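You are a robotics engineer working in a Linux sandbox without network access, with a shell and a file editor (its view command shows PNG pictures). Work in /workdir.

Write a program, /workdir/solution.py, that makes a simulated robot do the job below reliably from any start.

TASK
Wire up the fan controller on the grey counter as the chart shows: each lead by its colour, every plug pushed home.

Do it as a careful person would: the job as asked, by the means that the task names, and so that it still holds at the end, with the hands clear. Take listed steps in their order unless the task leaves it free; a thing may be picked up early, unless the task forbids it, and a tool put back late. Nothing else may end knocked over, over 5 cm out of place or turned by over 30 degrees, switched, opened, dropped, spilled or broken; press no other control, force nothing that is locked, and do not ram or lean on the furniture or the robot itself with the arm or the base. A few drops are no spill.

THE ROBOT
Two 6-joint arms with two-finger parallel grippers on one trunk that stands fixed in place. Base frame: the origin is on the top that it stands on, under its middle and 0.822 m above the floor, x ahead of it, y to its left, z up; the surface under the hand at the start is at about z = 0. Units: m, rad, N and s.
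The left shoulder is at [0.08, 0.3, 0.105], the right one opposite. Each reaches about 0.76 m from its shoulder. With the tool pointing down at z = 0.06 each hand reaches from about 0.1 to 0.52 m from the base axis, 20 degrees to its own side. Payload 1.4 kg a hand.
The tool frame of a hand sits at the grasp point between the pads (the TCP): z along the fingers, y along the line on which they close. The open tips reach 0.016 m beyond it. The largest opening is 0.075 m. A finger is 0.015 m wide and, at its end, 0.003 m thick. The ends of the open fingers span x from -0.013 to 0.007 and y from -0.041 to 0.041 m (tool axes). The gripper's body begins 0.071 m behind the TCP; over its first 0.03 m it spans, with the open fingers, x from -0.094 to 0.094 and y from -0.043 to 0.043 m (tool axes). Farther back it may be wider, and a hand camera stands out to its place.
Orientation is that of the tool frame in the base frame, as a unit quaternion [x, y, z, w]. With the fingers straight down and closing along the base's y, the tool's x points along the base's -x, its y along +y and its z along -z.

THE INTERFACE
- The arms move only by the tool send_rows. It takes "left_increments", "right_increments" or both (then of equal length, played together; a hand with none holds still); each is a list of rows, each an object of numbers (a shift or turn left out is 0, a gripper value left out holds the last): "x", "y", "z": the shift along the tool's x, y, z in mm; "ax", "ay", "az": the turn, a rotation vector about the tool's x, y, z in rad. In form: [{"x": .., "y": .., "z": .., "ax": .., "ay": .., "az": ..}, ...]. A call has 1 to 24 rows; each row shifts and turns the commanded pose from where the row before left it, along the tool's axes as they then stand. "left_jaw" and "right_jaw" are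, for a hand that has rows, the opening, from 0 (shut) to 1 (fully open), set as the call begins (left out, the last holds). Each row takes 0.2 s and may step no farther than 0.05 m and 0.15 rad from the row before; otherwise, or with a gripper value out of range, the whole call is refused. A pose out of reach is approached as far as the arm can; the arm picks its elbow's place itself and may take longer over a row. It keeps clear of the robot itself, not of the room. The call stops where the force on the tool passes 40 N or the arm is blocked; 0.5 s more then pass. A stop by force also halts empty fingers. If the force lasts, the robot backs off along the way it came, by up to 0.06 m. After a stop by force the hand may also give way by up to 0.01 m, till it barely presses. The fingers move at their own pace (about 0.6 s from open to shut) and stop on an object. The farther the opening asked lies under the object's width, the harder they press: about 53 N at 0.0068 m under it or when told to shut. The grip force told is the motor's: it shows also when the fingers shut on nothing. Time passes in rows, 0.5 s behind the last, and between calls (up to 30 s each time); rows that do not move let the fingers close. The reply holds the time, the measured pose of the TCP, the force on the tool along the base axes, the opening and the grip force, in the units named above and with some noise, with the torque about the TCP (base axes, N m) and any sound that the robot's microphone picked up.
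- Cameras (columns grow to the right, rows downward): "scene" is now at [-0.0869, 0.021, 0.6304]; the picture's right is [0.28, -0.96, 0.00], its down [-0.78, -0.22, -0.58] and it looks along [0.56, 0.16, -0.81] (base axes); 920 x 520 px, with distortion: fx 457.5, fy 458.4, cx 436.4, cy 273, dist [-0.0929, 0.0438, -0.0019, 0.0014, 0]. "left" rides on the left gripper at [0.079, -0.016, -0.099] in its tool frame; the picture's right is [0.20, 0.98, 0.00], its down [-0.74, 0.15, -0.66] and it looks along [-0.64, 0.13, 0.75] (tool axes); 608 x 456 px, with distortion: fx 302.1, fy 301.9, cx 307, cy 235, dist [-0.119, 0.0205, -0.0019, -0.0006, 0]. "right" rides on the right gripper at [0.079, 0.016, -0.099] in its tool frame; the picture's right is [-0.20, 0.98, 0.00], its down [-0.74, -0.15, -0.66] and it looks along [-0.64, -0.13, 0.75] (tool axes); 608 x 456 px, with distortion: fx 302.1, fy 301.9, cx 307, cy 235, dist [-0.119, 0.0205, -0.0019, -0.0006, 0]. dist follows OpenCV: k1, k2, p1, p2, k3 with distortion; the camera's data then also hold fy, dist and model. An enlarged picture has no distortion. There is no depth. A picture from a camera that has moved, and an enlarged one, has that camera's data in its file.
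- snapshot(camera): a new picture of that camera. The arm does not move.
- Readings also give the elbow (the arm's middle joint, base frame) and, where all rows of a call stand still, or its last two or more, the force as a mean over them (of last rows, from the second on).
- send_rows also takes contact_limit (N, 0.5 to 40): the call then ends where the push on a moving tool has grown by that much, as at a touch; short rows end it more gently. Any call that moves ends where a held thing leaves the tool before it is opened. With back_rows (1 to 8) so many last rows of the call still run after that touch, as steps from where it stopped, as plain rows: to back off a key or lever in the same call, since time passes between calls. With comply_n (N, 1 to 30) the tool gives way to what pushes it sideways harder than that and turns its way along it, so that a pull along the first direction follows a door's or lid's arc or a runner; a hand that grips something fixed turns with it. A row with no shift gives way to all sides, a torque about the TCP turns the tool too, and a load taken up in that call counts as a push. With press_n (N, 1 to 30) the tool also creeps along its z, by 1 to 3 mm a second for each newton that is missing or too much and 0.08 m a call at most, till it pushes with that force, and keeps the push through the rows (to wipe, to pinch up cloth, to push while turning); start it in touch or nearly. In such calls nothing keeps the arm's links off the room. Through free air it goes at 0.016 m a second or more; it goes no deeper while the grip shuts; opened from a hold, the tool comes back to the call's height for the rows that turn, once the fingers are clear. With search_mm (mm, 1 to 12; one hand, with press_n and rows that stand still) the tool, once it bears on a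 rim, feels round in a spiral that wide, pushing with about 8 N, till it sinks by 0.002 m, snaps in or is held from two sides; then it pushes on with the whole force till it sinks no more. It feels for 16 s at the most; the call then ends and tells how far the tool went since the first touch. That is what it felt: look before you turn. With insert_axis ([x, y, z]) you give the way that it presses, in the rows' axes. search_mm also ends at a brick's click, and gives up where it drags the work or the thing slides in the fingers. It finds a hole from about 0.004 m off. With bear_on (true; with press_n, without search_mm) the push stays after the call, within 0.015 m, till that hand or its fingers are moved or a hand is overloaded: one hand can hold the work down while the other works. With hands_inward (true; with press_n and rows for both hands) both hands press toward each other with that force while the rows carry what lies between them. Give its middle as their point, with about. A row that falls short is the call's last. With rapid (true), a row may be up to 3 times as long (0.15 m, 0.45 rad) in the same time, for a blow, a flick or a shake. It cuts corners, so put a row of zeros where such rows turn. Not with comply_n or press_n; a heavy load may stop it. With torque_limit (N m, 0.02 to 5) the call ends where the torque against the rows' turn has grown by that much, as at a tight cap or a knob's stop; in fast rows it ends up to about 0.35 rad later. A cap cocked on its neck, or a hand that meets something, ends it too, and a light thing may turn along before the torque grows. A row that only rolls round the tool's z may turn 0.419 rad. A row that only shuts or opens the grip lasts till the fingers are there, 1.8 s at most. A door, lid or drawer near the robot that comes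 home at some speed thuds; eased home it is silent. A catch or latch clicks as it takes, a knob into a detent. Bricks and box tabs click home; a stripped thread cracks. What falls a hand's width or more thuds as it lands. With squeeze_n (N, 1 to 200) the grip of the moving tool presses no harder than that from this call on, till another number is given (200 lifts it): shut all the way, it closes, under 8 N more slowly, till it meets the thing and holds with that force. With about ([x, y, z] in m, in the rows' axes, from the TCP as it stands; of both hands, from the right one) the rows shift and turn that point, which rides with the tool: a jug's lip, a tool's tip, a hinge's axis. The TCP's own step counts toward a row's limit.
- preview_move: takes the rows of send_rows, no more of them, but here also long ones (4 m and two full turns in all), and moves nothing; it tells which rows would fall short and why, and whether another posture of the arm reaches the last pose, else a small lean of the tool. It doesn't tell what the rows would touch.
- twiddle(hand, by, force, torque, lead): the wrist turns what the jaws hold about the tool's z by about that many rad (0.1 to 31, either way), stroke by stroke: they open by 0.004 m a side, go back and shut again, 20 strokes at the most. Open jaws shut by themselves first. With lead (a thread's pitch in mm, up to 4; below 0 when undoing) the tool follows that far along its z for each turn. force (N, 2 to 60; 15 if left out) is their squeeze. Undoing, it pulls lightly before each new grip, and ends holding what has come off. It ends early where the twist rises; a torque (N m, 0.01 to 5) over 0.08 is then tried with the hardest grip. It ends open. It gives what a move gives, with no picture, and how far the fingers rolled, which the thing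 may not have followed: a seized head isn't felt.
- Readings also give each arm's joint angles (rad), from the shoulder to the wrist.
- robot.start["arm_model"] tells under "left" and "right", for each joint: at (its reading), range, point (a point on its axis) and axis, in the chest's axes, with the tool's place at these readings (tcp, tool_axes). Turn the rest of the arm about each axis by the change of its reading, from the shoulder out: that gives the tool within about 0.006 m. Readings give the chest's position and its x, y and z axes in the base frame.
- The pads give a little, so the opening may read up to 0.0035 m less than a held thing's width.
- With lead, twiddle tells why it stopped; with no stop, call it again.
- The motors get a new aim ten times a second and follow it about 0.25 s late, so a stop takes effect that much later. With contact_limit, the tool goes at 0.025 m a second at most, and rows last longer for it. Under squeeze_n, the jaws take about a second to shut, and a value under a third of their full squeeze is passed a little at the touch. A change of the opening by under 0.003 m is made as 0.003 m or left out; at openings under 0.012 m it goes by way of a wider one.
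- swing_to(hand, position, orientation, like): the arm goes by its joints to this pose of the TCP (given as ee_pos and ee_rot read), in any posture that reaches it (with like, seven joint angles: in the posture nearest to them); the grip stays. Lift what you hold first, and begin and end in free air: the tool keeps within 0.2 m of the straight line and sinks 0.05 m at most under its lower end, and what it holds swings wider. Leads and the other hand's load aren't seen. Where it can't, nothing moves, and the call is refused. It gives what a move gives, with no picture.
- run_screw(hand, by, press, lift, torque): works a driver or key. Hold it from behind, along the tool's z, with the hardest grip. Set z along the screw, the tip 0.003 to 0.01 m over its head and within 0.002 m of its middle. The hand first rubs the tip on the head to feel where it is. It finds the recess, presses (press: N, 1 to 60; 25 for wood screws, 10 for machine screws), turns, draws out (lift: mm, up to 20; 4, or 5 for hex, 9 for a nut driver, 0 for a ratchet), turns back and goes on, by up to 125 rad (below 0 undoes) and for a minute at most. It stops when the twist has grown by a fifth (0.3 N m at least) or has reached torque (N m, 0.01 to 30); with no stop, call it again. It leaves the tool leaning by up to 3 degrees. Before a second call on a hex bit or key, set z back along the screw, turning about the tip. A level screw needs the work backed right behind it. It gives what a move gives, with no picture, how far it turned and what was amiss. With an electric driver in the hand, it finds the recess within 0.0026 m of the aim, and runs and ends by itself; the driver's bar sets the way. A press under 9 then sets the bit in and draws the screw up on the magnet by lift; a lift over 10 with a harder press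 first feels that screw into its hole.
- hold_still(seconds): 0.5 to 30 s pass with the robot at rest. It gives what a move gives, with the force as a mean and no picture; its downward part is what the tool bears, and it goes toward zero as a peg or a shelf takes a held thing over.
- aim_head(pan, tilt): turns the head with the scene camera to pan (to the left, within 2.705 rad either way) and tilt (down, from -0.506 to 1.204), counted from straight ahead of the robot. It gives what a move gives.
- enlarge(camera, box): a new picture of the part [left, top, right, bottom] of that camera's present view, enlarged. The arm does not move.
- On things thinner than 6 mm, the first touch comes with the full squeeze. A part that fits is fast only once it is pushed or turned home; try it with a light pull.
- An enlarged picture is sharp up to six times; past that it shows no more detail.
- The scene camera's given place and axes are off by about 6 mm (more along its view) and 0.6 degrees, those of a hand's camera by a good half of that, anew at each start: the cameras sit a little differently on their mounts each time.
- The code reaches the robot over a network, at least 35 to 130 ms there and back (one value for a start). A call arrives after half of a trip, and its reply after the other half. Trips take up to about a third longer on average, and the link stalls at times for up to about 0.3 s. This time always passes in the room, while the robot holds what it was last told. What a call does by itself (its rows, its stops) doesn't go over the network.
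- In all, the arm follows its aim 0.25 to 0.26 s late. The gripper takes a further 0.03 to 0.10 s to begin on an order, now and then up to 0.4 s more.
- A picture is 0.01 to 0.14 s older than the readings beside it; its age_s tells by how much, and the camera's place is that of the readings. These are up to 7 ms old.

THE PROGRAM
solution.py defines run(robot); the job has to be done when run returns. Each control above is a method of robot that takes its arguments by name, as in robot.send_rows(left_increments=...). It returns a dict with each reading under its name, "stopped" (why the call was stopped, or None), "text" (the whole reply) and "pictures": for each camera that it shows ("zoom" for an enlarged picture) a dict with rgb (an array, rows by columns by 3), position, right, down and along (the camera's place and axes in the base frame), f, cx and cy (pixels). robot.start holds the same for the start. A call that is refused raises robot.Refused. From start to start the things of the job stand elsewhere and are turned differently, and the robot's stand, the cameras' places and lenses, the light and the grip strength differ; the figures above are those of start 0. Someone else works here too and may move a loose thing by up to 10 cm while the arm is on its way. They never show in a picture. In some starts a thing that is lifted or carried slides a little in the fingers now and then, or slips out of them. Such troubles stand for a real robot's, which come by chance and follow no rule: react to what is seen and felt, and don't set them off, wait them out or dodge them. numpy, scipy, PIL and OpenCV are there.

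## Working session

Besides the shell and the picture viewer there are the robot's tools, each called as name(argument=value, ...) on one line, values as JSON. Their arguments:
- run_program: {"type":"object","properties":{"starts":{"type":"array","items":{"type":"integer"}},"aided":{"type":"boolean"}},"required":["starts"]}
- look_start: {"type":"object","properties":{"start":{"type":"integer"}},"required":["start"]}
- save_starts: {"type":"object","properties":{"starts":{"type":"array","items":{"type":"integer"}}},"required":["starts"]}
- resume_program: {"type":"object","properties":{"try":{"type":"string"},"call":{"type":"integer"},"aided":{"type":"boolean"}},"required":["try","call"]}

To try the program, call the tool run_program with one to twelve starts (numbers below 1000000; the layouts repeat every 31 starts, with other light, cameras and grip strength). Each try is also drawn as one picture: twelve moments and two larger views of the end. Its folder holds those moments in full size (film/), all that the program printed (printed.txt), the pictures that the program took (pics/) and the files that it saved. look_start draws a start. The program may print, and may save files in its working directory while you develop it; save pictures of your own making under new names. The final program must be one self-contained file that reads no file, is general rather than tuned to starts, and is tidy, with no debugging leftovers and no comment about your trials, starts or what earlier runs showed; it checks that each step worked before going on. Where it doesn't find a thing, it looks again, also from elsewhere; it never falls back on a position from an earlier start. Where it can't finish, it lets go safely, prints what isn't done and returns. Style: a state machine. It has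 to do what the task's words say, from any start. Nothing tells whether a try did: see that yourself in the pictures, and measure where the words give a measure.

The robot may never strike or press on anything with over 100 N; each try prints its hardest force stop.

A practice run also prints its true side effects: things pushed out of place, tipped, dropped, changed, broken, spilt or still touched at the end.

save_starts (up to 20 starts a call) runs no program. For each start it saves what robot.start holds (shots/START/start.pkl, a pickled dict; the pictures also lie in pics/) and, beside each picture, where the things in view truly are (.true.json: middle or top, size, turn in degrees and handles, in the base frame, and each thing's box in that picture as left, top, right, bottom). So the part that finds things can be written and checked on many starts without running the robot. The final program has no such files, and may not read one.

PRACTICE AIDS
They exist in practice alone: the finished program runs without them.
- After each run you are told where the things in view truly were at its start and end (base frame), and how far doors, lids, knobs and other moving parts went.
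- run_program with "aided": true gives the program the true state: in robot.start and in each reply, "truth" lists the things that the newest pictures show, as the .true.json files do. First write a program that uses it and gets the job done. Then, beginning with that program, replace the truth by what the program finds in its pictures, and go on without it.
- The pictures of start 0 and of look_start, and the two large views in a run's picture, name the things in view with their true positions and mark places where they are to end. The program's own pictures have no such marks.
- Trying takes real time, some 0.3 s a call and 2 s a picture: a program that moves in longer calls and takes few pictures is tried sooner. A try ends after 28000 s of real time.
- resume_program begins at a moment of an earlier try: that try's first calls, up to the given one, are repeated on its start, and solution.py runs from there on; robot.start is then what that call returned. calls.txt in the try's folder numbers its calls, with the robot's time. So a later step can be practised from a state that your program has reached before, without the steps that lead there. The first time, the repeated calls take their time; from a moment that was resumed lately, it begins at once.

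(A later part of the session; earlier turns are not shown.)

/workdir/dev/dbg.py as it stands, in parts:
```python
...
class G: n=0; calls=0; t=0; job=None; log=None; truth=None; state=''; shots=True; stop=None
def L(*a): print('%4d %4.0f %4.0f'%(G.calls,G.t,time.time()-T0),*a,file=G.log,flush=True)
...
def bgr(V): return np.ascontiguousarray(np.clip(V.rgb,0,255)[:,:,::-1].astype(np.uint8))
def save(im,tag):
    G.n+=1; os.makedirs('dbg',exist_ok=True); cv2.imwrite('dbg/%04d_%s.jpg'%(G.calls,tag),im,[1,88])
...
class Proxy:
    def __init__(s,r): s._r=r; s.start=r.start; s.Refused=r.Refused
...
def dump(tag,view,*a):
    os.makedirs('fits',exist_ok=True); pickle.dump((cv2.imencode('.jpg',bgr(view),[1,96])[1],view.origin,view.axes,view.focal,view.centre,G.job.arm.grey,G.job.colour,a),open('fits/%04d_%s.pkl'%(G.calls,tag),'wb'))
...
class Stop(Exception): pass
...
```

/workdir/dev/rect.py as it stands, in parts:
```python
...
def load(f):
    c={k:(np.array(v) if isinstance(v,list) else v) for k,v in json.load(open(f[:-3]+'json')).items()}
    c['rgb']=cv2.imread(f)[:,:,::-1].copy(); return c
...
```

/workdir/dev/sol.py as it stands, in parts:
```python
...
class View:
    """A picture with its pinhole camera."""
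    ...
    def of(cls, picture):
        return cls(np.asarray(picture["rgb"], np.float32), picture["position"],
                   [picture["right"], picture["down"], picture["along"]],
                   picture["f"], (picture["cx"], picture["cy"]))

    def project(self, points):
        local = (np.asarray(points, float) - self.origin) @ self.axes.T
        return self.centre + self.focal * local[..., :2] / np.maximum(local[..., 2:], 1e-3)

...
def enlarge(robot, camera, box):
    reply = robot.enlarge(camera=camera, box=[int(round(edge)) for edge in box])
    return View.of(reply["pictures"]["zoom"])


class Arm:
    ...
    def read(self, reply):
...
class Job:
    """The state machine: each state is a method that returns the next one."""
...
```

```bash
cd /workdir && cat dev/parts/10_kin.py dev/parts/20_vision.py
```

```text
# --------------------------------------------------------------------------- kinematics

def about(axis, angle):
    """Rotation about the x (0), y (1) or z (2) axis."""
    i, j = (axis + 1) % 3, (axis + 2) % 3
    matrix = np.eye(3)
    matrix[i, i] = matrix[j, j] = np.cos(angle)
    matrix[j, i], matrix[i, j] = np.sin(angle), -np.sin(angle)
    return matrix


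def turn_between(start, end):
    """The shortest rotation that takes one direction to another."""
    axis = np.cross(start, end)
    return Rotation.from_rotvec(unit(axis) * np.arctan2(norm(axis), start @ end)).as_matrix()


def tool_axes(heading, tilt):
    """Fingers down with the camera's side toward heading; a positive tilt raises the camera."""
    return about(2, heading) @ about(1, -tilt) @ about(0, np.pi)


def shoulder(hand):
    return np.array([0.06, 0.3 * SIDE[hand], 0.105])


def forward(hand, joints):
    swing, lift, elbow, pitch, yaw, roll = joints
    reach = sum(length * np.array([np.sin(angle), 0, np.cos(angle)]) for length, angle in (
        (UPPER_ARM, lift), (FOREARM, lift + elbow - FOREARM_BEND), (WRIST, lift + elbow + pitch)))
    axes = about(2, swing) @ about(1, lift + elbow + pitch) @ about(0, yaw) @ about(2, roll)
    return shoulder(hand) + about(2, swing) @ (reach + [0.02, 0, 0]) + axes @ HAND, axes


def inverse(hand, place, axes, spare=0.0):
    """Joint angles for a tool pose, or None unless every joint has that much to spare."""
    wrist = place - axes @ HAND - shoulder(hand)
    swing = bearing(wrist)
    local = about(2, -swing) @ axes
    pitch = np.arctan2(local[0, 2], local[2, 2]) % (2 * np.pi)
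    out, up = norm(wrist[:2]) - 0.02 - WRIST * np.sin(pitch), wrist[2] - WRIST * np.cos(pitch)
    cosine = (out ** 2 + up ** 2 - UPPER_ARM ** 2 - FOREARM ** 2) / (2 * UPPER_ARM * FOREARM)
    if abs(cosine) > 1 or norm(wrist[:2]) < 0.07:
        return None
    bend = np.arccos(cosine)
    lift = np.arctan2(out, up) - np.arctan2(FOREARM * np.sin(bend), UPPER_ARM + FOREARM * cosine)
    joints = np.array([swing, lift, bend + FOREARM_BEND, pitch - lift - bend - FOREARM_BEND,
                       np.arcsin(np.clip(-local[1, 2], -1, 1)), np.arctan2(local[1, 0], local[1, 1])])
    return joints if np.all((joints > JOINT_LOW + spare) & (joints < JOINT_HIGH - spare)) else None


def jacobian(hand, joints, point):
    """How a point of the tool moves with each joint."""
    places = np.array([place + axes @ point for place, axes in (
        forward(hand, joints + 1e-5 * step) for step in np.eye(7, 6))])
    return (places[:6] - places[6]).T / 1e-5


def at_height(hand, joints, height):
    """The same arm with its tool at this height, by the shoulder and the elbow alone."""
    joints = joints.copy()
    goal = np.array([*forward(hand, joints)[0][:2], height])
    for _ in range(5):
        slopes = jacobian(hand, joints, np.zeros(3))[:, 1:3]
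        joints[1:3] += np.clip(np.linalg.lstsq(slopes, goal - forward(hand, joints)[0], rcond=None)[0], -0.3, 0.3)
    return np.clip(joints, JOINT_LOW + 0.02, JOINT_HIGH - 0.02)


def hand_balls(place, axes, opening):
    """Centres and radii of balls that fill the hand."""
    finger = FINGER_BALLS + [0, opening / 2, 0, 0]
    balls = np.vstack([finger, finger * [1, -1, 1, 1], HAND_BALLS])
    return place + balls[:, :3] @ axes.T, balls[:, 3]


def block_distance(points, blocks):
    """Distance of each point from the nearest block."""
    low = np.column_stack([blocks[:, 0], blocks[:, 2], -np.ones(len(blocks))])
    outside = np.maximum(low - points[..., None, :], points[..., None, :] - blocks[:, [1, 3, 4]])
    return (norm(np.maximum(outside, 0), axis=-1) + np.minimum(outside.max(axis=-1), 0)).min(axis=-1)


# --------------------------------------------------------------------------- pictures

class View:
    """A picture with its pinhole camera."""

    def __init__(self, rgb, origin, axes, focal, centre):
        self.rgb, self.origin, self.axes = rgb, np.array(origin, float), np.array(axes, float)
        self.focal, self.centre = float(focal), np.array(centre, float)

    @classmethod
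    def of(cls, picture):
        return cls(np.asarray(picture["rgb"], np.float32), picture["position"],
                   [picture["right"], picture["down"], picture["along"]],
                   picture["f"], (picture["cx"], picture["cy"]))

    def project(self, points):
        local = (np.asarray(points, float) - self.origin) @ self.axes.T
        return self.centre + self.focal * local[..., :2] / np.maximum(local[..., 2:], 1e-3)

    def ray(self, pixels):
        flat = (np.asarray(pixels, float) - self.centre) / self.focal
        return unit(flat @ self.axes[:2] + self.axes[2])

    def at_height(self, pixels, height):
        ray = self.ray(pixels)
        return self.origin + ray * (height - self.origin[2]) / np.minimum(ray[..., 2:], -1e-3)

    def scale(self, point):
        """Pixels to a metre at this point."""
        return self.focal / max((point - self.origin) @ self.axes[2], 0.02)

    def shows(self, points, border=0):
        pixels = self.project(points)
        return np.all((pixels > border) & (pixels < np.array(self.rgb.shape[1::-1]) - border), axis=-1)

    def colour_map(self, colour, grey):
        """How much each pixel looks like that lead (0 to 1); grey is the counter's colour in this camera."""
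        rgb = np.minimum(cv2.GaussianBlur(self.rgb, (0, 0), 0.7) / grey, 255 / grey.max()).astype(np.float32)
        hue, saturation, value = cv2.split(cv2.cvtColor(rgb, cv2.COLOR_RGB2HSV))
        if colour == "white":
            return ramp(rgb.mean(axis=2), 1.14, 1.36) * ramp(saturation, 0.30, 0.20)
        low, high = HUES[colour]
        hue = (hue + 60) % 360 - 60
        return (ramp(hue, low - 3, low + 2) * ramp(hue, high + 3, high - 2)
                * ramp(saturation * np.maximum(value, 1), 0.2, 0.4) * ramp(value, 0.2, 0.4))

    def edge_map(self, floor=0.035):
        """Edge tensors (xx, xy, yy) that reach 1 on any clear edge, faint or strong."""
        image = cv2.GaussianBlur(np.sqrt(self.rgb + 10), (0, 0), 1.2)
        dx, dy = (cv2.Sobel(image, cv2.CV_32F, i, 1 - i, scale=0.125) for i in (1, 0))
        tensor = np.dstack([(a * b).mean(axis=2) for a, b in ((dx, dx), (dx, dy), (dy, dy))])
        strongest = cv2.dilate(tensor[..., 0] + tensor[..., 2], np.ones((7, 7), np.uint8))
        return tensor / (strongest + floor ** 2)[..., None]


def stitch(views):
    """One view from several overlapping enlargements of the same camera, brought to the first one's exposure."""
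    focal = views[0].focal
    low = np.min([-view.centre / view.focal for view in views], axis=0)
    high = np.max([(np.array(view.rgb.shape[1::-1]) - view.centre) / view.focal for view in views], axis=0)
    width, height = ((high - low) * focal).astype(int)
    rgb = np.zeros((height, width, 3), np.float32)
    for view in views:
        scale = focal / view.focal
        placing = np.column_stack([scale * np.eye(2), -low * focal - scale * view.centre])
        part = cv2.warpAffine(view.rgb + 1, placing, (width, height), borderValue=(np.nan,) * 3)
        inside = np.isfinite(part[..., 0])
        shared = inside & (rgb[..., 0] > 0)
        rgb[inside] = part[inside] * (np.median(rgb[shared] / part[shared], axis=0) if shared.any() else 1)
    return View(rgb, views[0].origin, views[0].axes, focal, -low * focal)


def sample(image, pixels):
    flat = pixels.reshape(len(pixels), -1, 2).astype(np.float32)
    return cv2.remap(image, flat, None, cv2.INTER_LINEAR).reshape(pixels.shape[:-1] + image.shape[2:])


def widen(edges, sigma):
    """An edge map whose edges are felt from farther off."""
    return cv2.GaussianBlur(edges, (0, 0), sigma) * np.hypot(1, sigma / 1.2) if sigma else edges


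def edge_support(edges, starts, ends, count):
    """Mean edge strength along image segments, counting only edges that run along them."""
    steps = (np.arange(count)[:, None] + 0.5) / count
    tensor = sample(edges, starts[..., None, :] + (ends - starts)[..., None, :] * steps).mean(axis=-2)
    dx, dy = np.moveaxis(unit(ends - starts), -1, 0)
    return tensor[..., 0] * dy * dy - 2 * tensor[..., 1] * dx * dy + tensor[..., 2] * dx * dx


def climb(score, start, spread, rounds=10, count=160):
    """Cross-entropy search for the parameters with the highest score."""
    random = np.random.default_rng(1)
    best = mean = np.array(start, float)
    spread = np.array(spread, float)
    shape, top = np.eye(len(mean)), -np.inf
    for _ in range(rounds):
        steps = random.standard_normal((count, len(mean))) @ np.linalg.cholesky(shape).T
        trials = np.vstack([best, mean, mean + steps * spread])
        scores = score(trials)
        order = np.argsort(-scores)[:count // 7]
        best, top = trials[order[0]], scores[order[0]]
        offsets = (trials[order] - mean) / spread
        shape = 0.25 * shape + 0.75 * offsets.T @ offsets / len(order) + 1e-10 * np.eye(len(mean))
        mean = trials[order].mean(axis=0)
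    return best, top


# --------------------------------------------------------------------------- plugs in pictures

def facing_frame(view, centres, axes):
    """Unit vectors across a plug: one sideways in the picture, one toward the camera."""
    side = unit(np.cross(axes, view.origin - centres))
    return side, np.cross(side, axes)


def outline_score(view, mask, centres, axes, gap):
    """How well plug bodies (axes point to the pin) fill a colour map, with gap metres of play."""
    side, toward = facing_frame(view, centres, axes)
    slant = np.sum(axes * unit(view.origin - centres), axis=1)[:, None]
    stretch = 1 / np.sqrt(np.maximum(1 - slant ** 2, 0.15))
    along, cap = np.linspace(-1, 1, 6) * (BODY / 2 - 0.002), np.array([-0.7, 0, 0.7])

    def colour(lengthwise, across, depth=0.0):
        lengthwise, across, depth = (np.broadcast_to(part, np.broadcast(lengthwise, across, depth, slant).shape)
                                     for part in (lengthwise, across, depth))
        points = (centres[:, None] + lengthwise[..., None] * axes[:, None]
                  + across[..., None] * side[:, None] + depth[..., None] * toward[:, None])
        return sample(mask, view.project(points)).mean(axis=1)

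    def end(sign, shift):
        bulge = -sign * np.sign(slant) * np.sqrt(1 - cap ** 2) * RADIUS
        return sign * (BODY / 2 + shift * stretch), cap * RADIUS, bulge

    flanks = [colour(along, sign * (RADIUS - gap)) - colour(along, sign * (RADIUS + gap)) for sign in (1, -1)]
    front = colour(*end(1, -gap)) - colour(*end(1, gap))
    shoulders = colour(*end(-1, -gap)) - sum(colour(-BODY / 2 - (gap + 0.002) * stretch, sign * (RADIUS + 0.0003))
                                             for sign in (1, -1)) / 2
    tail = colour(-BODY / 2 - np.array([0.004, 0.008, 0.012, 0.016]), 0.0)
    nose = colour(BODY / 2 + RADIUS * abs(slant) * stretch + np.array([0.004, 0.008]), 0.0)
    return (1.5 * sum(flanks) + 1.5 * front + shoulders + 1.5 * tail + colour(along, 0.0) - 0.7 * nose) / 8


def find_plugs(view, mask, resting_place, depth_doubt=0.002):
    """All plug-shaped parts of a colour map, best first, as (score, centre, axis).

    resting_place(pixel) tells where a plug seen at that pixel would lie.
    """
    thickness = cv2.distanceTransform((mask > 0.4).astype(np.uint8), cv2.DIST_L2, 5)
    smooth = cv2.GaussianBlur(thickness, (0, 0), 1.5)
    rows, columns = np.nonzero((smooth >= cv2.dilate(smooth, np.ones((5, 5), np.uint8))) & (thickness > 2))
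    seeds = []
    for index in np.argsort(-thickness[rows, columns]):
        place = resting_place(np.array([columns[index], rows[index]]))
        if place is None or not 0.0031 < thickness[rows[index], columns[index]] / view.scale(place) < 0.011:
            continue
        if len(seeds) < 40 and all(norm(place - other) > 0.009 for other in seeds):
            seeds.append(place)
    heading, rise, shift = (grid.ravel() for grid in np.meshgrid(
        np.radians(np.arange(0, 360, 10)), [0, -0.6, -1.1], np.linspace(-0.009, 0.009, 7)))
    found = []
    for seed in seeds:
        axes = direction(heading, rise)
        centres = seed + shift[:, None] * axes
        scores = outline_score(view, mask, centres, axes, 0.002) + 0.05 * rise
        best = scores.argmax()
        if scores[best] < 0.45:
            continue
        basis = np.vstack([view.axes[:2], unit(seed - view.origin)])

        def score(trials, gap):
            return (outline_score(view, mask, centres[best] + trials[:, :3] @ basis, direction(*trials[:, 3:].T), gap)
                    - 0.01 * (trials[:, 2] / depth_doubt) ** 2 - 0.08 * abs(trials[:, 4]))

        pose = [0, 0, 0, heading[best], rise[best]]
        pose, _ = climb(lambda t: score(t, 0.0014), pose, [0.002, 0.002, depth_doubt, 0.12, 0.2], 6, 100)
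        value = score(pose[None], 0.0018)[0]
        pose, _ = climb(lambda t: score(t, 0.0007), pose, [0.0007, 0.0007, depth_doubt / 2, 0.04, 0.1], 6, 100)
        found.append((value, centres[best] + pose[:3] @ basis, direction(*pose[3:])))
    found.sort(key=lambda plug: -plug[0])
    distinct = []
    for plug in found:
        if all(norm(view.project(plug[1]) - view.project(other[1])) > 0.0095 * view.scale(plug[1])
               for other in distinct):
            distinct.append(plug)
    return distinct


def fit_hand_camera(views):
    """Where a hand camera truly sits (tool frame), from the edges of the open fingers; also the fit's score."""
    edges = sum(view.edge_map() for view in views) / len(views)
    lines = np.concatenate([FINGER_EDGES, FINGER_EDGES * [1, -1, 1]])

    def score(shifts, edges):
        ends = views[0].project(lines - shifts[:, None, None, :])
        return edge_support(edges, ends[:, :, 0], ends[:, :, 1], 12).mean(axis=1)

    grid = lattice(*[np.linspace(-0.012, 0.012, 21)] * 3)
    fits = [climb(lambda shifts: score(shifts, edges), shift, [0.0007] * 3, 6, 80)
            for shift in grid[np.argsort(-score(grid, widen(edges, 3)))[:8]]]
    shift, value = max(fits, key=lambda fit: fit[1])
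    return views[0].origin + shift, value


def held_pose(trials):
    """Front face centre and axis (tool frame) of a plug in the fingers, from reach, offset, side, angle and slew."""
    reach, offset, side, angle, slew = trials.T[:5]
    axes = unit(np.stack([np.sin(angle), slew, np.cos(angle)], axis=-1))
    across = np.stack([np.cos(angle), 0 * angle, -np.sin(angle)], axis=-1)
    return PINCH + reach[:, None] * axes + offset[:, None] * across + side[:, None] * [0, 1, 0], axes


def held_corners(view, trials, behind):
    """The picture's points of a held plug's four nearest ridges, at these distances behind its front."""
    fronts, axes = held_pose(trials)
    side, toward = facing_frame(view, fronts, axes)
    turns = (wrap(6 * trials[:, 5:6]) / 6 + np.arange(4) * np.pi / 3)[..., None]
    corners = fronts[:, None] + CORNER_RADIUS * (np.cos(turns) * side[:, None] + np.sin(turns) * toward[:, None])
    return [view.project(corners - length * axes[:, None]) for length in behind]


def held_edges(view, edges, trials, colour):
    """How well a held plug's sides, ridges, ends and pin lie on edges, while no edge crosses its faces."""
    front, near, farther, middle, back = held_corners(view, trials, (0, 0.002, 0.0035, 0.4 * BODY, BODY))
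    fronts, axes = held_pose(trials)
    flanks = PIN_RADIUS[colour] * facing_frame(view, fronts, axes)[0][:, None] * [[1], [-1]]
    root, tip = (view.project((fronts + along * axes)[:, None] + flanks)
                 for along in (0.3 * PIN_LENGTH[colour], PIN_LENGTH[colour] - 0.002))

    def lengthwise(starts, ends):
        return edge_support(edges, starts, ends, 10).mean(axis=1)

    def crosswise(corners):
        return np.average(edge_support(edges, corners[:, :3], corners[:, 1:], 6), axis=1,
                          weights=norm(np.diff(corners, axis=1), axis=-1) + 1e-6)

    return (2 * lengthwise(front[:, ::3], middle[:, ::3]) + 1.5 * lengthwise(front[:, 1:3], back[:, 1:3])
            + lengthwise(root, tip) + 2.5 * crosswise(front) + 0.7 * crosswise(back)
            - 1.2 * np.maximum(crosswise(near), crosswise(farther))) / 7.7


def held_colour(view, mask, trials, gap=0.0012):
    """How well a held plug fills a colour map, and how sharply the map ends at its sides and front."""
    fronts, axes = held_pose(trials)
    side, toward = facing_frame(view, fronts, axes)
    slant = np.sign(np.sum(axes * (view.origin - fronts), axis=1))[:, None]
    along, across = np.tile([0.002, 0.005, 0.008], 2), np.repeat([1, -1], 3)
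    cap, middle = np.array([-0.8, -0.55, 0.55, 0.8]), np.array([-0.2, 0, 0.2])

    def tint(lengthwise, sideways, depth):
        points = (fronts[:, None] + lengthwise[:, None] * axes[:, None]
                  + sideways[:, None] * side[:, None] + depth[..., None] * toward[:, None])
        return sample(mask, view.project(points)).mean(axis=1)

    bulge = -slant * np.sqrt(1 - cap ** 2) * RADIUS
    sides = tint(-along, across * (RADIUS - gap), 0 * along) - tint(-along, across * (RADIUS + gap), 0 * along)
    front = tint(0 * cap - gap, cap * RADIUS, bulge) - tint(0 * cap + gap, cap * RADIUS, bulge)
    face = tint(0 * middle - gap, middle * RADIUS, 0 * middle + RADIUS)
    return (sides + front) / 2 + 0.7 * (face - 1)


def fit_held_plug(view, mask, colour, usual, doubt, floor=None):
    """Pose parameters of the plug in the fingers (view in the tool frame), and the fit's score.

    The usual pose is kept unless the picture speaks against it. floor is a point and normal that the tip rests on.
    """
    edges = view.edge_map()
    wide = widen(edges, 3)

    def likeness(trials, edges):
        return held_edges(view, edges, trials, colour) + 0.4 * held_colour(view, mask, trials)

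    def score(trials, edges):
        surprise = (((trials - usual)[:, :5] / doubt) ** 2).sum(axis=1)
        if floor is not None:
            fronts, axes = held_pose(trials)
            surprise += ((fronts + PIN_LENGTH[colour] * axes - floor[0]) @ floor[1] / 0.001) ** 2
        return likeness(trials, edges) - 0.02 * surprise

    def refine(pose):
        pose, _ = climb(lambda t: score(t, wide), pose, [0.0012, 0.0015, 0.0006, min(doubt[3], 0.1), 0.02, 0.15], 8)
        return climb(lambda t: score(t, edges), pose, [0.0005, 0.0008, 0.0002, 0.04, 0.01, 0.05], 10)

    fits = [(usual, score(usual[None], edges)[0] + 0.05), refine(usual)]
    if fits[1][1] < 0.9:
        trials = usual + np.random.default_rng(1).standard_normal((8000, 6)) * [*doubt * [1.3, 0.7, 0.7, 1, 0.7], 1]
        fits += [refine(trial) for trial in trials[np.argsort(-score(trials, widen(edges, 5)))[:2]]]
    pose = max(fits, key=lambda fit: fit[1])[0]
    return pose, likeness(pose[None], edges)[0]


# --------------------------------------------------------------------------- sockets in pictures

def ring_points(centres, leans, radius, count=48):
    turns = np.linspace(0, 2 * np.pi, count, endpoint=False)
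    flat = np.stack([np.cos(turns), np.sin(turns)], axis=-1) * radius
    return centres[:, None] + np.concatenate([np.broadcast_to(flat, (len(centres), count, 2)),
                                              -(leans @ flat.T)[..., None]], axis=-1)


def fit_ring(view, guess, reach, hidden):
    """Centre and upward normal of the socket's ring near guess, and the share of its rim that was seen.

    hidden marks the pixels that the held plug and the fingers cover.
    """
    edges = view.edge_map(0.02) * ~hidden[..., None]
    blue = np.log(cv2.GaussianBlur(view.rgb[..., 2], (0, 0), 1.5) + 20)
    sight = unit(guess - view.origin)
    basis = np.vstack([view.axes[:2], sight])

    def score(trials, edges, gap):
        centres, leans = guess + trials[:, :3] @ basis, trials[:, 3:]
        rim, inner, outer = (view.project(ring_points(centres, leans, RING_RADIUS + shift)) for shift in (0, -gap, gap))
        tangent = unit(np.roll(rim, -1, axis=1) - np.roll(rim, 1, axis=1))
        brighter = ramp(sample(blue, inner) - sample(blue, outer), 0, 0.05)
        return (edge_support(edges, rim - tangent, rim + tangent, 1) * (0.3 + 0.7 * brighter)).mean(axis=1)

    span = np.arange(-reach, reach, 0.0007)
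    grid = lattice(span, span, np.linspace(-0.012, 0.012, 3) if reach > 0.01 else [0], [0], [0])
    wide = widen(edges, 0.0006 * view.scale(guess))
    scores = np.concatenate([score(part, wide, 0.0015) for part in np.array_split(grid, 1 + len(grid) // 8000)])
    fits = []
    for _ in range(3):
        pose = grid[scores.argmax()]
        scores[norm(grid[:, :2] - pose[:2], axis=1) < 0.004] = -1
        pose, _ = climb(lambda t: score(t, wide, 0.0012), pose, [0.0005, 0.0005, 0.006, 0.06, 0.06], 6, 120)
        fits.append(climb(lambda t: score(t, edges, 0.0008), pose, [0.0002, 0.0002, 0.002, 0.02, 0.02], 10, 120))
        if fits[-1][1] > 0.6:
            break
    pose, value = max(fits, key=lambda fit: fit[1])
    return guess + pose[:3] @ basis, unit(np.array([*pose[3:], 1])), value


def fit_panel(view):
    """Place of the controller's middle socket, the turn of the panel and the fit's score, from the scene picture."""
    step = 0.001
    xs, ys = np.arange(0.15, 0.72, step), np.arange(-0.45, 0.70, step)
    plane = np.stack(np.broadcast_arrays(xs[:, None], ys, TOP), axis=-1)
    top_view = sample(view.rgb.min(axis=2), view.project(plane))
    radius = np.hypot(*np.mgrid[-13:14, -13:14]) * step
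    ring = (ramp(radius, RING_RADIUS + 0.0007, RING_RADIUS - 0.0007) * ramp(radius, 0.001, 0.004)).astype(np.float32)
    likeness = np.maximum(np.pad(cv2.matchTemplate(top_view, ring, cv2.TM_CCOEFF_NORMED), 13), 0) ** 2
    layout = np.array(list(SOCKETS.values()))

    def score(trials, image):
        cos, sin = trials[:, 3:] * np.cos(trials[:, 2:3]), trials[:, 3:] * np.sin(trials[:, 2:3])
        x = trials[:, :1] + cos * layout[:, 0] - sin * layout[:, 1]
        y = trials[:, 1:2] + sin * layout[:, 0] + cos * layout[:, 1]
        return sample(image, np.stack([y - ys[0], x - xs[0]], axis=-1) / step).mean(axis=1)

    grid = lattice(np.arange(0.18, 0.48, 0.004), np.arange(-0.05, 0.40, 0.004), np.linspace(-0.2, 0.2, 21), [1])
    wide = cv2.GaussianBlur(cv2.dilate(likeness, np.ones((5, 5), np.uint8)), (0, 0), 2)
    scores = np.concatenate([score(part, wide) for part in np.array_split(grid, 10)])
    pose, _ = climb(lambda trials: score(trials, wide), grid[scores.argmax()], [0.002, 0.002, 0.01, 0.01], 6)
    pose, value = climb(lambda trials: score(trials, likeness), pose, [0.001, 0.001, 0.004, 0.004], 8)
    return pose[:2], pose[2], value
```

```bash
cd /workdir && cat dev/parts/40_world.py dev/dbg.py dev/l.sh dev/fits.py; cat solution.py
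```

```text
# --------------------------------------------------------------------------- the counter

@dataclass
class Plug:
    """A loose plug: the middle of its body and the direction of its pin."""
    centre: np.ndarray
    axis: np.ndarray
    score: float = 1.0

    @property
    def heading(self):
        return bearing(self.axis)

    def grasp(self, tilt, flipped=False):
        """The tool pose that takes it with the pin toward the camera's side, or away from it if flipped."""
        axes = tool_axes(self.heading + np.pi * flipped, tilt)
        pinch = self.centre - self.axis * (0 if flipped else REACH - BODY / 2)
        return pinch - axes @ PINCH, axes


class Counter:
    """What the scene camera knows: the devices, the seated plugs and the loose leads."""

    def __init__(self, robot):
        self.robot = robot
        self.origin = self.axes = self.view = self.grey = self.lens = None
        self.fixed_colours, self.maps, self.seated = {}, {}, {}

    def to_base(self, points):
        return self.origin + np.asarray(points, float) @ self.axes.T

    def to_panel(self, points):
        return (np.asarray(points, float) - self.origin) @ self.axes

    def socket(self, name):
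        return self.to_base([*SOCKETS[name], TOP])

    def aim(self, pan, tilt):
        self.robot.aim_head(pan=pan, tilt=tilt)
        self.lens = View.of(self.robot.snapshot(camera="scene")["pictures"]["scene"])

    def photograph(self):
        """Takes the working area in four enlargements."""
        corners = self.lens.project([[0.05, 0.62, 0], [0.6, 0.62, TOP], [0.6, -0.36, TOP], [0.05, -0.25, 0]])
        low, high = np.maximum(corners.min(axis=0), 0), np.minimum(corners.max(axis=0), self.lens.rgb.shape[1::-1])
        size = (high - low) * 0.51
        self.view = stitch([enlarge(self.robot, "scene", [*corner, *(corner + size)])
                            for corner in product(*zip(low, high - size))])
        bare = lattice(np.linspace(0.1, 0.45, 40), np.linspace(-0.2, 0.2, 40), [0])
        self.grey = np.median(sample(self.view.rgb, self.view.project(bare[:, None]))[:, 0], axis=0)
        self.maps = {}

    def find_devices(self):
        self.photograph()
        place, turn, score = fit_panel(self.view)
        if score < 0.45:
            return False
        self.origin, self.axes = np.array([*place, 0]), about(2, turn)
        devices = self.cover(np.vstack([CASES, TABS, BACKDROP]), 0.004)
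        self.fixed_colours = {
            colour: cv2.dilate((devices & (self.view.colour_map(colour, self.grey) > 0.3)).astype(np.uint8),
                               np.ones((3, 3), np.uint8)) > 0 for colour in PIN_LENGTH}
        return True

    def cover(self, blocks, margin):
        """The pixels of the scene picture that show these blocks."""
        image = np.zeros(self.view.rgb.shape[:2], np.uint8)
        for x0, x1, y0, y1, top in blocks:
            corners = list(product((x0 - margin, x1 + margin), (y0 - margin, y1 + margin), (0, top + margin)))
            cv2.fillConvexPoly(image, cv2.convexHull(self.view.project(self.to_base(corners)).astype(np.int32)), 1)
        return image > 0

    def colour_map(self, colour):
        if colour not in self.maps:
            self.maps[colour] = self.view.colour_map(colour, self.grey) * ~self.fixed_colours[colour]
        return self.maps[colour]

    def support_height(self, point):
        x, y, _ = self.to_panel(point)
        return max([0.0] + [top for x0, x1, y0, y1, top in CASES if x0 < x < x1 and y0 < y < y1])

    def resting_place(self, pixel):
        """Where the sight line through a pixel first comes within a plug's radius of the counter or a case."""
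        points = np.array([self.view.at_height(pixel, height) for height in np.linspace(TOP + 0.006, 0.006, 21)])
        meets = block_distance(self.to_panel(points), CASES) < 0.0062
        point = points[meets.argmax() if meets.any() else -1]
        on_counter = 0 < point[0] < self.origin[0] + 0.27 and -0.45 < point[1] < 0.68
        return point if on_counter and block_distance(point, ROBOT_FEET) > 0 else None

    def loose_plugs(self, colour):
        found = find_plugs(self.view, self.colour_map(colour), self.resting_place)
        standing = [self.view.project(self.socket(name) + BODY / 2 * UP)
                    for name, seated in self.seated.items() if seated == colour]
        return [Plug(centre, axis, score) for score, centre, axis in found
                if all(norm(self.view.project(centre) - pixel) > 0.012 * self.view.scale(centre) for pixel in standing)]

    def clutter(self, colours):
        """A function that gives the distance of points on the counter from the nearest of these leads."""
        xs, ys = np.arange(-0.05, 0.65, 0.002), np.arange(-0.5, 0.75, 0.002)
        pixels = self.view.project(np.stack(np.broadcast_arrays(xs[:, None], ys, 0.003), axis=-1))
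        leads = sample(np.max([self.colour_map(colour) for colour in colours], axis=0), pixels) > 0.6
        distance = cv2.distanceTransform((~leads).astype(np.uint8), cv2.DIST_L2, 3) * 0.002
        return lambda points: sample(distance, (np.atleast_2d(points)[:, None, 1::-1] - [ys[0], xs[0]]) / 0.002)[:, 0]

    def clearance(self, place, axes, opening=PICK_OPENING, apart_from=None):
        """The hand's distance from the devices, the seated plugs and the robot's own feet."""
        centres, radii = hand_balls(place, axes, opening)
        standing = [(x - 0.006, x + 0.006, y - 0.006, y + 0.006, TOP + 0.045)
                    for x, y in (SOCKETS[name] for name in self.seated if name != apart_from)]
        distance = np.minimum(block_distance(self.to_panel(centres), np.vstack([CASES, BACKDROP, *standing])),
                              block_distance(centres, ROBOT_FEET))
        return (distance - radii).min()

    def arch_distance(self, place, axes):
        """The hand's distance from the arches that the finished leads make."""
        part = np.linspace(0, np.pi, 30)[:, None]
        arches = [self.socket(start) + (self.socket(end) - self.socket(start)) * (1 - np.cos(part)) / 2
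                  + (0.04 + 0.15 * np.sin(part)) * UP for _, start, end in WIRING if {start, end} <= set(self.seated)]
        centres, radii = hand_balls(place, axes, PICK_OPENING)
        return min(((norm(arch[:, None] - centres, axis=-1) - radii).min() for arch in arches), default=1.0)

    def route(self, hand, postures, heed_arches):
        """A way through postures at the lowest height that clears everything."""
        def room(joints):
            place, axes = forward(hand, joints)
            return min(self.clearance(place, axes), self.arch_distance(place, axes) if heed_arches else 1)

        level = [start + (end - start) * part for start, end in zip(postures, postures[1:])
                 for part in np.linspace(0, 1, 7)]
        for height in (0.08, 0.11, 0.14, 0.17, 0.20) + (0.23, 0.26) * heed_arches:
            way = [at_height(hand, joints, height) for joints in level]
            if all(room(joints) > 0.025 for joints in way[1:-1]):
                break
        return [*way, postures[-1]]
"""dev-only tracing: wraps sol's functions, writes log.txt and overlay jpgs into the run folder."""
import time; T0=time.time()
import sys,os,pickle,functools,traceback; sys.path.insert(0,'/workdir/dev')
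import numpy as np, cv2, sol
from sol import *
np.set_printoptions(precision=1,suppress=True,linewidth=200)
class G: n=0; calls=0; t=0; job=None; log=None; truth=None; state=''; shots=True; stop=None
def L(*a): print('%4d %4.0f %4.0f'%(G.calls,G.t,time.time()-T0),*a,file=G.log,flush=True)
def mm(v): return np.round(np.asarray(v)*1000,1)
def bgr(V): return np.ascontiguousarray(np.clip(V.rgb,0,255)[:,:,::-1].astype(np.uint8))
def save(im,tag):
    G.n+=1; os.makedirs('dbg',exist_ok=True); cv2.imwrite('dbg/%04d_%s.jpg'%(G.calls,tag),im,[1,88])
def ln(im,a,b,c=(255,0,255)): cv2.line(im,tuple((a*16).astype(int)),tuple((b*16).astype(int)),c,1,cv2.LINE_AA,4)
class Proxy:
    def __init__(s,r): s._r=r; s.start=r.start; s.Refused=r.Refused
    def __getattr__(s,k):
        f=getattr(s._r,k)
        def g(**a):
            rep=f(**a); G.calls+=1; G.t=rep.get('time',G.t)
            if 'truth' in rep: G.truth=rep['truth']
            if k in('send_rows','swing_to'):
                h=a.get('hand') or ('left' if 'left_increments' in a else 'right')
                ex=[l[:110] for l in rep['text'].split('\n') if not l.startswith(('left_','right_','chest','head pan','time','left joints','right joints'))]
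                o={x:(round(v,3) if isinstance(v,float) else v) for x,v in a.items() if not x.endswith('ments') and x not in('hand','position','orientation','like')}
                L('     .',k[:5],h[0],len(a.get(h+'_increments',[])),o or '','p',mm(rep[h+'_ee_pos']),'F',np.array(rep[h+'_wrist_force']),'w',mm(rep[h+'_gripper_width']),ex or '')
            return rep
        return g
def hook(obj,name,after):
    f=getattr(obj,name)
    @functools.wraps(f)
    def g(*a,**k):
        r=f(*a,**k); after(r,*a,**k); return r
    setattr(obj,name,g)
def a_find(r,view,mask,*a,**k):
    im=bgr(view)
    for sc,p,ax in r[:6]:
        u=view.project([p,p+ax*0.03]).astype(int); cv2.arrowedLine(im,tuple(u[0]),tuple(u[1]),(255,0,255),1,tipLength=0.2); cv2.putText(im,'%.2f'%sc,tuple(u[1]),0,0.6,(255,0,255),2)
    L('  plugs',G.job.colour,[(round(float(sc),2),mm(p).round().tolist(),int(np.degrees(bearing(ax))),int(np.degrees(np.arcsin(ax[2])))) for sc,p,ax in r[:3]])
    save(im,'scene' if im.shape[1]>1000 else 'find')
def dump(tag,view,*a):
    os.makedirs('fits',exist_ok=True); pickle.dump((cv2.imencode('.jpg',bgr(view),[1,96])[1],view.origin,view.axes,view.focal,view.centre,G.job.arm.grey,G.job.colour,a),open('fits/%04d_%s.pkl'%(G.calls,tag),'wb'))
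def a_held(r,view,mask,colour,*a,**k):
    dump('held',view,a,r); p,s=r[:2]; im=bgr(view); fr,ax=held_pose(p[None])
    A,B=[c[0] for c in held_corners(view,p[None],(0,BODY))]
    for a,b in [*zip(A,B),*zip(A,A[1:]),*zip(B,B[1:])]: ln(im,a,b)
    cv2.circle(im,tuple(view.project(fr[0]+ax[0]*PIN_LENGTH[colour]).astype(int)),2,(0,255,0),-1)
    L('  held %.2f'%s,mm(p[:3]),np.degrees([*p[3:5],wrap(6*p[5])/6])); G.im=im; G.imcall=G.calls; save(im,'held')
def a_ring(r,view,guess,*a,**k):
    dump('ring',view,(guess,a[0]),r); c,n,s=r[:3]; im=G.im if G.imcall==G.calls else bgr(view); j=G.job
    for u in view.project(ring_points(c[None],n[None,:2]/n[2],RING_RADIUS))[0]: cv2.circle(im,tuple((u*16).astype(int)),14,(0,0,255),-1,cv2.LINE_AA,4)
    R=turn_between(n,UP); L('  ring %.2f'%s,'moved',mm(R@(c-j.arm.place)+j.arm.place-guess),'to_hole',mm(R@(c-j.arm.place-j.axes@j.held.tip)),'F',j.arm.force,'n',np.degrees(n[:2]),'plug',np.degrees(-(R@j.axes@j.held.axis)[:2])); save(im,'held')
def a_cal(r,views): L('  camera',mm(r[0]),round(r[1],2))
def a_panel(r,view): L('  panel',mm(r[0]),np.degrees(r[1]).round(1),round(r[2],2))
hook(sol,'find_plugs',a_find); hook(sol,'fit_held_plug',a_held); hook(sol,'fit_ring',a_ring); hook(sol,'fit_hand_camera',a_cal); hook(sol,'fit_panel',a_panel)
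class Stop(Exception): pass
def state(name):
    f=getattr(Job,name)
    @functools.wraps(f)
    def g(s):
        G.job=s; G.state=name
        if name=='survey' and s.counter.origin is not None:
            os.makedirs('st',exist_ok=True); c=s.counter
            pickle.dump(dict(calls=G.calls,arms={h:{k:v for k,v in vars(a).items() if k!='robot'} for h,a in s.arms.items()},counter={k:v for k,v in vars(c).items() if k not in('robot','view','maps','fixed_colours')},
                 fixed={k:(np.packbits(v),v.shape) for k,v in c.fixed_colours.items()},job={k:v for k,v in vars(s).items() if isinstance(v,(dict,list,int,float,str,set)) and k!='arms'}),open('st/%d.pkl'%G.calls,'wb'))
            if G.stop and G.stop(s): raise Stop()
        L('==',name,s.colour,s.socket,s.arm.hand if s.arm else '',*(['tilt %d flip %d'%(np.degrees(s.plan.tilt),s.plan.flipped),(mm(s.plan.rest.centre),int(np.degrees(s.plan.rest.heading))) if s.plan.rest else ''] if name=='pick' else []))
        try: r=f(s)
        except Exception as e:
            L('!!',type(e).__name__,e); raise
        finally:
            if G.shots and name in G.shots: save(bgr(View.of(s.robot.snapshot(camera='scene')['pictures']['scene'])),'after_'+name)
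        return r
    setattr(Job,name,g)
for n in 'prepare survey pick lay_down carry back_off stand aim push release recover finish inspect nudge reseat search'.split():
    if hasattr(Job,n): state(n)
def main(robot,shots=(),stop=None,resume=None):
    G.log=open('log.txt','w'); G.shots=shots; G.stop=stop; job=Job.__new__(Job); robot=Proxy(robot)
    if resume:
        d=pickle.load(open(resume,'rb')); G.calls=d['calls']; robot.start=dict(robot.start); robot.start['pictures']=pickle.load(open('/workdir/shots/0/start.pkl','rb'))['pictures']
    job.__init__(robot); G.job=job
    if resume:
        for h,a in job.arms.items(): vars(a).update(d['arms'][h])
        vars(job.counter).update(d['counter']); vars(job).update(d['job']); job.counter.fixed_colours={k:np.unpackbits(v)[:s[0]*s[1]].reshape(s)>0 for k,(v,s) in d['fixed'].items()}
        job.prepare=job.survey
    try: job.run()
    except Stop: print('dev stop')
    except Exception: print(traceback.format_exc()[-1200:])
    print('calls',G.calls,'time',G.t)
def load_job(robot,resume):
    G.log=open('log.txt','w'); G.shots=(); job=Job.__new__(Job); robot=Proxy(robot); d=pickle.load(open(resume,'rb'))
    robot.start=dict(robot.start); robot.start['pictures']=pickle.load(open('/workdir/shots/0/start.pkl','rb'))['pictures']
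    job.__init__(robot); G.job=job
    for h,a in job.arms.items(): vars(a).update({k:d['arms'][h][k] for k in('lens','grey')})
    vars(job.counter).update(d['counter']); vars(job).update(d['job']); job.counter.fixed_colours={k:np.unpackbits(v)[:s[0]*s[1]].reshape(s)>0 for k,(v,s) in d['fixed'].items()}
    return job
#!/bin/sh
# usage: l.sh RUN from to [m]   (m: with move lines)
R=$(ls -d /workdir/runs/$1* | tail -1)
if [ "$4" = m ]; then awk -v a=$2 -v b=$3 '$1>=a && $1<=b' $R/log.txt | cut -c1-${W:-170}
elif [ "$4" = s ]; then awk -v a=$2 -v b=$3 '$1>=a && $1<=b' $R/log.txt | grep -E "==|!!|stopped" | cut -c1-${W:-150}
else awk -v a=$2 -v b=$3 '$1>=a && $1<=b' $R/log.txt | grep -v "^.\{15\}     \." | cut -c1-${W:-170}; fi
import sys; sys.path.insert(0,'/workdir/dev')
from data import *
np.set_printoptions(precision=2,suppress=True,linewidth=200)
def fit(run,n,tag='held'):
    f=glob.glob('/workdir/runs/%s*/fits/%04d_%s.pkl'%(run,n,tag))[0]; return fitf(f)
def fitf(f):
    j,o,a,fo,c,grey,colour,(args,r)=pickle.load(open(f,'rb'))
    return View(cv2.imdecode(j,1)[:,:,::-1].astype(np.float32),o,a,fo,c),grey,colour,args,r
def draw(view,p,colour):
    im=bgr(view)
    A,B=[c[0] for c in held_corners(view,p[None],(0,BODY))]
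    for a,b in [*zip(A,B),*zip(A,A[1:]),*zip(B,B[1:])]: cv2.line(im,tuple((a*16).astype(int)),tuple((b*16).astype(int)),(255,0,255),1,cv2.LINE_AA,4)
    return im
import sys; sys.path.insert(0,'/workdir/dev')
import dbg
def run(robot): dbg.main(robot,shots=('carry','release','lay_down'),stop=lambda j:len(j.counter.seated)>=6 or sum(j.attempts.values())>=11)
```

```bash
cd /workdir && cp -r dev/parts dev/parts_H
python - <<'E'
import re
s=open('/workdir/dev/dbg.py').read()
a=s.index("        if name=='survey' and s.counter.origin is not None:"); b=s.index("        L('==',name")
s=s[:a]+'''        if s.counter.origin is not None:
            snap(s,name)
            if G.stop and G.stop(s,name): raise Stop()
'''+s[b:]
a=s.index("def main(robot")
s=s[:a]+'''def snap(s,name):
    os.makedirs('st',exist_ok=True); c=s.counter
    if getattr(G,'viewid',None)!=id(c.view) and c.view is not None:
        G.viewid=id(c.view); G.viewfile=os.path.abspath('st/view%d.pkl'%G.calls); v=c.view
        pickle.dump(((cv2.imencode('.jpg',bgr(v),[1,95])[1],v.origin,v.axes,v.focal,v.centre),{k:(np.packbits(v),v.shape) for k,v in c.fixed_colours.items()}),open(G.viewfile,'wb'))
    def lite(v): return View(np.zeros(v.rgb.shape[:2]+(0,),np.uint8),v.origin,v.axes,v.focal,v.centre) if isinstance(v,View) else v
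    pickle.dump(dict(calls=G.calls,state=name,hand=s.arm.hand if s.arm else None,view=G.viewfile,arms={h:{k:lite(v) for k,v in vars(a).items() if k!='robot'} for h,a in s.arms.items()},
        counter={k:lite(v) for k,v in vars(c).items() if k not in('robot','view','maps','fixed_colours')},
        job={k:v for k,v in vars(s).items() if k not in('arms','robot','counter','arm') and not callable(v)}),open('st/%d.pkl'%G.calls,'wb'))
def load_job(robot,resume=None,shots=(),stop=None):
    G.log=open('log.txt','w'); G.shots=shots; G.stop=stop; job=Job.__new__(Job); robot=Proxy(robot)
    if resume:
        run,n=resume; import glob; d=pickle.load(open(glob.glob('/workdir/runs/%s*/st/%d.pkl'%(run,n))[0],'rb')); G.calls=d['calls']
        robot.start=dict(robot.start); robot.start['pictures']=pickle.load(open('/workdir/shots/0/start.pkl','rb'))['pictures']
    job.__init__(robot); G.job=job
    if resume:
        for h,a in job.arms.items(): vars(a).update(d['arms'][h])
        vars(job.counter).update(d['counter']); vars(job).update(d['job']); job.arm=job.arms.get(d.get('hand'))
        if 'view' in d:
            (j,*cam),fixed=pickle.load(open(d['view'],'rb')); job.counter.view=View(cv2.imdecode(j,1)[:,:,::-1].astype(np.float32),*cam)
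        else: fixed=d['fixed']
        job.counter.fixed_colours={k:np.unpackbits(v)[:s[0]*s[1]].reshape(s)>0 for k,(v,s) in fixed.items()}
        job.prepare=getattr(job,d.get('state','survey'))
    return job
def main(robot,shots=(),stop=None,resume=None):
    job=load_job(robot,resume,shots,stop)
    try: job.run()
    except Stop: print('dev stop')
    except Exception: print(traceback.format_exc()[-1200:])
    print('calls',G.calls,'time',G.t)
def shot(job,tag,point=None,width=200):
    if point is None: V=View.of(job.robot.snapshot(camera='scene')['pictures']['scene'])
    else:
        u=job.counter.lens.project(point); V=enlarge(job.robot,'scene',[u[0]-width/2,u[1]-width*.375,u[0]+width/2,u[1]+width*.375])
    save(bgr(V),tag)
'''
s=s.replace("G.viewfile,arms","getattr(G,'viewfile',None),arms").replace("if 'view' in d:","if d.get('view'):").replace("else: fixed=d['fixed']","else: fixed=d.get('fixed',{})")
open('/workdir/dev/dbg.py','w').write(s)
E
grep -A6 "== carry" runs/031_start0/log.txt | grep ring | cut -c1-150; ls runs/031_start0/st; sh dev/l.sh 031 0 45 m | cut -c1-150
```

```text
  35   36   29   ring 0.93 moved [-9.4 -6.7 -2.7] to_hole [ -7.2  -9.9 -23.7] F [-0.4 -0.8  0.4] n [0.8 3.8] plug [ 23.8 -21. ]
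 100  114   93   ring 0.92 moved [-0.2 -0.4 -0.2] to_hole [  2.4  -7.8 -18.9] F [-0.7 -0.6  0.5] n [1.1 3.6] plug [ 23.6 -22.4]
 197  228  196   ring 0.91 moved [-0.3 -1.1  1.1] to_hole [  3.1  -7.6 -19.1] F [-0.3  0.7  0.4] n [1.2 3.7] plug [ 25.4 -22.7]
 278  332  294   ring 0.92 moved [ 0.2 -0.3  0.2] to_hole [  1.3  -4.1 -19.2] F [0.  0.1 0.8] n [1.  3.9] plug [ 23.3 -21.4]
 351  424  375   ring 0.93 moved [ 2.7 -0.   0.4] to_hole [  6.8  -5.4 -17.8] F [-0.3 -0.8  1. ] n [-0.   3.8] plug [ 27.8 -16.6]
 469  582  540   ring 0.92 moved [ 1.7 -0.9 -1.8] to_hole [  5.8  -5.9 -24.1] F [0.8 0.  0.8] n [0.5 3.9] plug [29.7 -1.4]
16.pkl
177.pkl
257.pkl
307.pkl
330.pkl
416.pkl
447.pkl
574.pkl
584.pkl
594.pkl
604.pkl
71.pkl
   0    0    0 == prepare None None 
   1    3    1      . send_ l 10 {'left_jaw': 1.0} p [296.8 281.8 128.9] F [ 1.7 -0.4  0.3] w 75.0 
   3    4    2      . send_ l 2 {'left_jaw': 1.0} p [269.8 262.5 129.1] F [0.7 0.2 0.6] w 75.0 
   4    4    2   camera [  86.7  -17.3 -102.4] 0.74
   5    7    3      . send_ l 14  p [170.2 574.7 261. ] F [-1.6 -0.8 -1.8] w 75.0 
   6   10    4      . send_ r 10 {'right_jaw': 1.0} p [ 297.5 -281.5  130.1] F [ 0.3 -0.3  1.1] w 75.0 
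   8   11    5      . send_ r 2 {'right_jaw': 1.0} p [ 269.9 -261.9  129.8] F [-0.2 -0.6  0.3] w 75.0 
   9   11    5   camera [ 75.3  13.3 -97.2] 0.75
  10   14    6      . send_ r 11  p [ 218.8 -495.1  251.6] F [-0.8  0.  -0.7] w 75.0 
  16   15   10   panel [340.6 139.9] 0.4 0.8
  16   15   10 == survey None None 
  20   15   13   plugs blue [(0.98, [231.0, 345.0, 6.0], -86, -6), (0.94, [187.0, 343.0, 7.0], -87, 0)]
  20   15   13 == pick blue controller FAN left tilt 33 flip 0 
  21   20   14      . send_ l 18 {'left_jaw': 0.32} p [226.6 358.9  65.2] F [-0.4 -0.3  0.6] w 24.2 
  22   20   14   plugs blue [(0.94, [194.0, 335.0, 17.0], -96, -29), (0.92, [235.0, 338.0, 9.0], -84, 0)]
  23   21   15      . send_ l 1  p [232.3 351.4  64.9] F [0.7 1.5 0.8] w 24.2 
  24   22   15      . send_ l 3  p [234.4 350.3  41.4] F [-0.1  0.5 -0.1] w 24.2 
  25   22   16   plugs blue [(1.0, [234.0, 337.0, 13.0], -86, 0), (0.96, [190.0, 336.0, 7.0], -89, -7)]
  26   23   16      . send_ l 1  p [237.4 352.   40.2] F [-0.7 -1.1  0.8] w 24.2 
  27   24   16      . send_ l 1  p [234.  349.8  35.9] F [ 0.2  0.7 -0.3] w 24.2 
  28   26   17      . send_ l 10 {'contact_limit': 3.0} p [234.4 349.9  20.5] F [-0.6  0.2 -0.8] w 24.2 ['stopped in row 8 (left hand): the force on t
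  29   26   18   plugs blue [(1.0, [234.0, 338.0, 14.0], -87, 0), (1.0, [192.0, 336.0, 13.0], -87, 0), (0.76, [235.0, 359.0, 13.0], 84, -2)]
  30   28   18      . send_ l 4 {'squeeze_n': 200, 'left_jaw': 0.0} p [234.5 350.   20.6] F [ 0.5  0.7 -0.2] w 10.7 
  31   29   19      . send_ l 4  p [235.8 351.3  57.9] F [ 0.8 -0.5 -0.3] w 10.7 
  32   29   20   held 1.09 [18.2 -2.5  0. ] [ 56.3  -0.3 -10.8]
  32   29   20 == carry blue controller FAN left
  33   34   26      . send_ l 22  p [346.1  80.4 113.1] F [ 0.  -0.3 -1.1] w 10.6 
  34   36   28      . send_ l 7  p [348.   80.5 101.8] F [-0.4 -0.8  0.4] w 10.6 
  35   36   29   held 1.00 [18.3 -2.7  0. ] [ 55.9  -0.6 -13. ]
  35   36   29   ring 0.93 moved [-9.4 -6.7 -2.7] to_hole [ -7.2  -9.9 -23.7] F [-0.4 -0.8  0.4] n [0.8 3.8] plug [ 23.8 -21. ]
  36   36   30 == aim blue controller FAN left
  37   39   32      . send_ l 9  p [342.   71.9  81.8] F [ 0.6  0.7 -0.4] w 10.6 
  38   39   33   held 1.02 [18.3 -2.6  0. ] [ 56.7  -0.5 -14. ]
  38   39   33   ring 0.84 moved [ 0.  -1.1  0.1] to_hole [-0.9 -1.  -3.5] F [ 0.6  0.7 -0.4] n [ 0.5 -0.2] plug [ 24.4 -18.9]
  39   41   35      . send_ l 8  p [341.   71.2  82.2] F [-0.2 -0.2  0.5] w 10.6 
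  40   41   35   held 1.01 [18.3 -2.6  0. ] [ 56.7  -0.5 -14. ]
  40   41   35   ring 0.83 moved [-0.4 -0.   0.1] to_hole [-0.3 -0.4 -3.8] F [-0.2 -0.2  0.5] n [ 0.1 -0. ] plug [ 24.3 -18.9]
  41   44   37      . send_ l 7  p [341.1  70.9  76.6] F [0.1 0.4 2.2] w 10.6 
  42   44   38   held 1.02 [18.3 -2.6  0. ] [ 56.7  -0.5 -14. ]
  42   44   38   ring 0.81 moved [ 0.1  0.  -0.1] to_hole [-0.3  0.1  1.7] F [0.1 0.4 2.2] n [-0.  -0.2] plug [ 24.4 -18.7]
  42   44   38 == stand blue controller FAN left
  43   45   39      . send_ l 4 {'squeeze_n': 1.5, 'left_jaw': 0.0} p [342.5  70.4  76. ] F [-3.   1.  -1.3] w 11.5 
  44   47   40      . send_ l 8  p [337.5  74.   78.6] F [ 2.7 -3.2  2.1] w 11.4 
  45   47   41   held 1.02 [18.1 -2.9 -0.1] [ 51.1  -0.5 -20.1]
  45   47   41   ring 0.82 moved [-0.5  0.7  0.2] to_hole [-0.1 -0.2  1.2] F [ 2.7 -3.2  2.1] n [ 0.2 -0. ] plug [ 19.6 -15.3]
```

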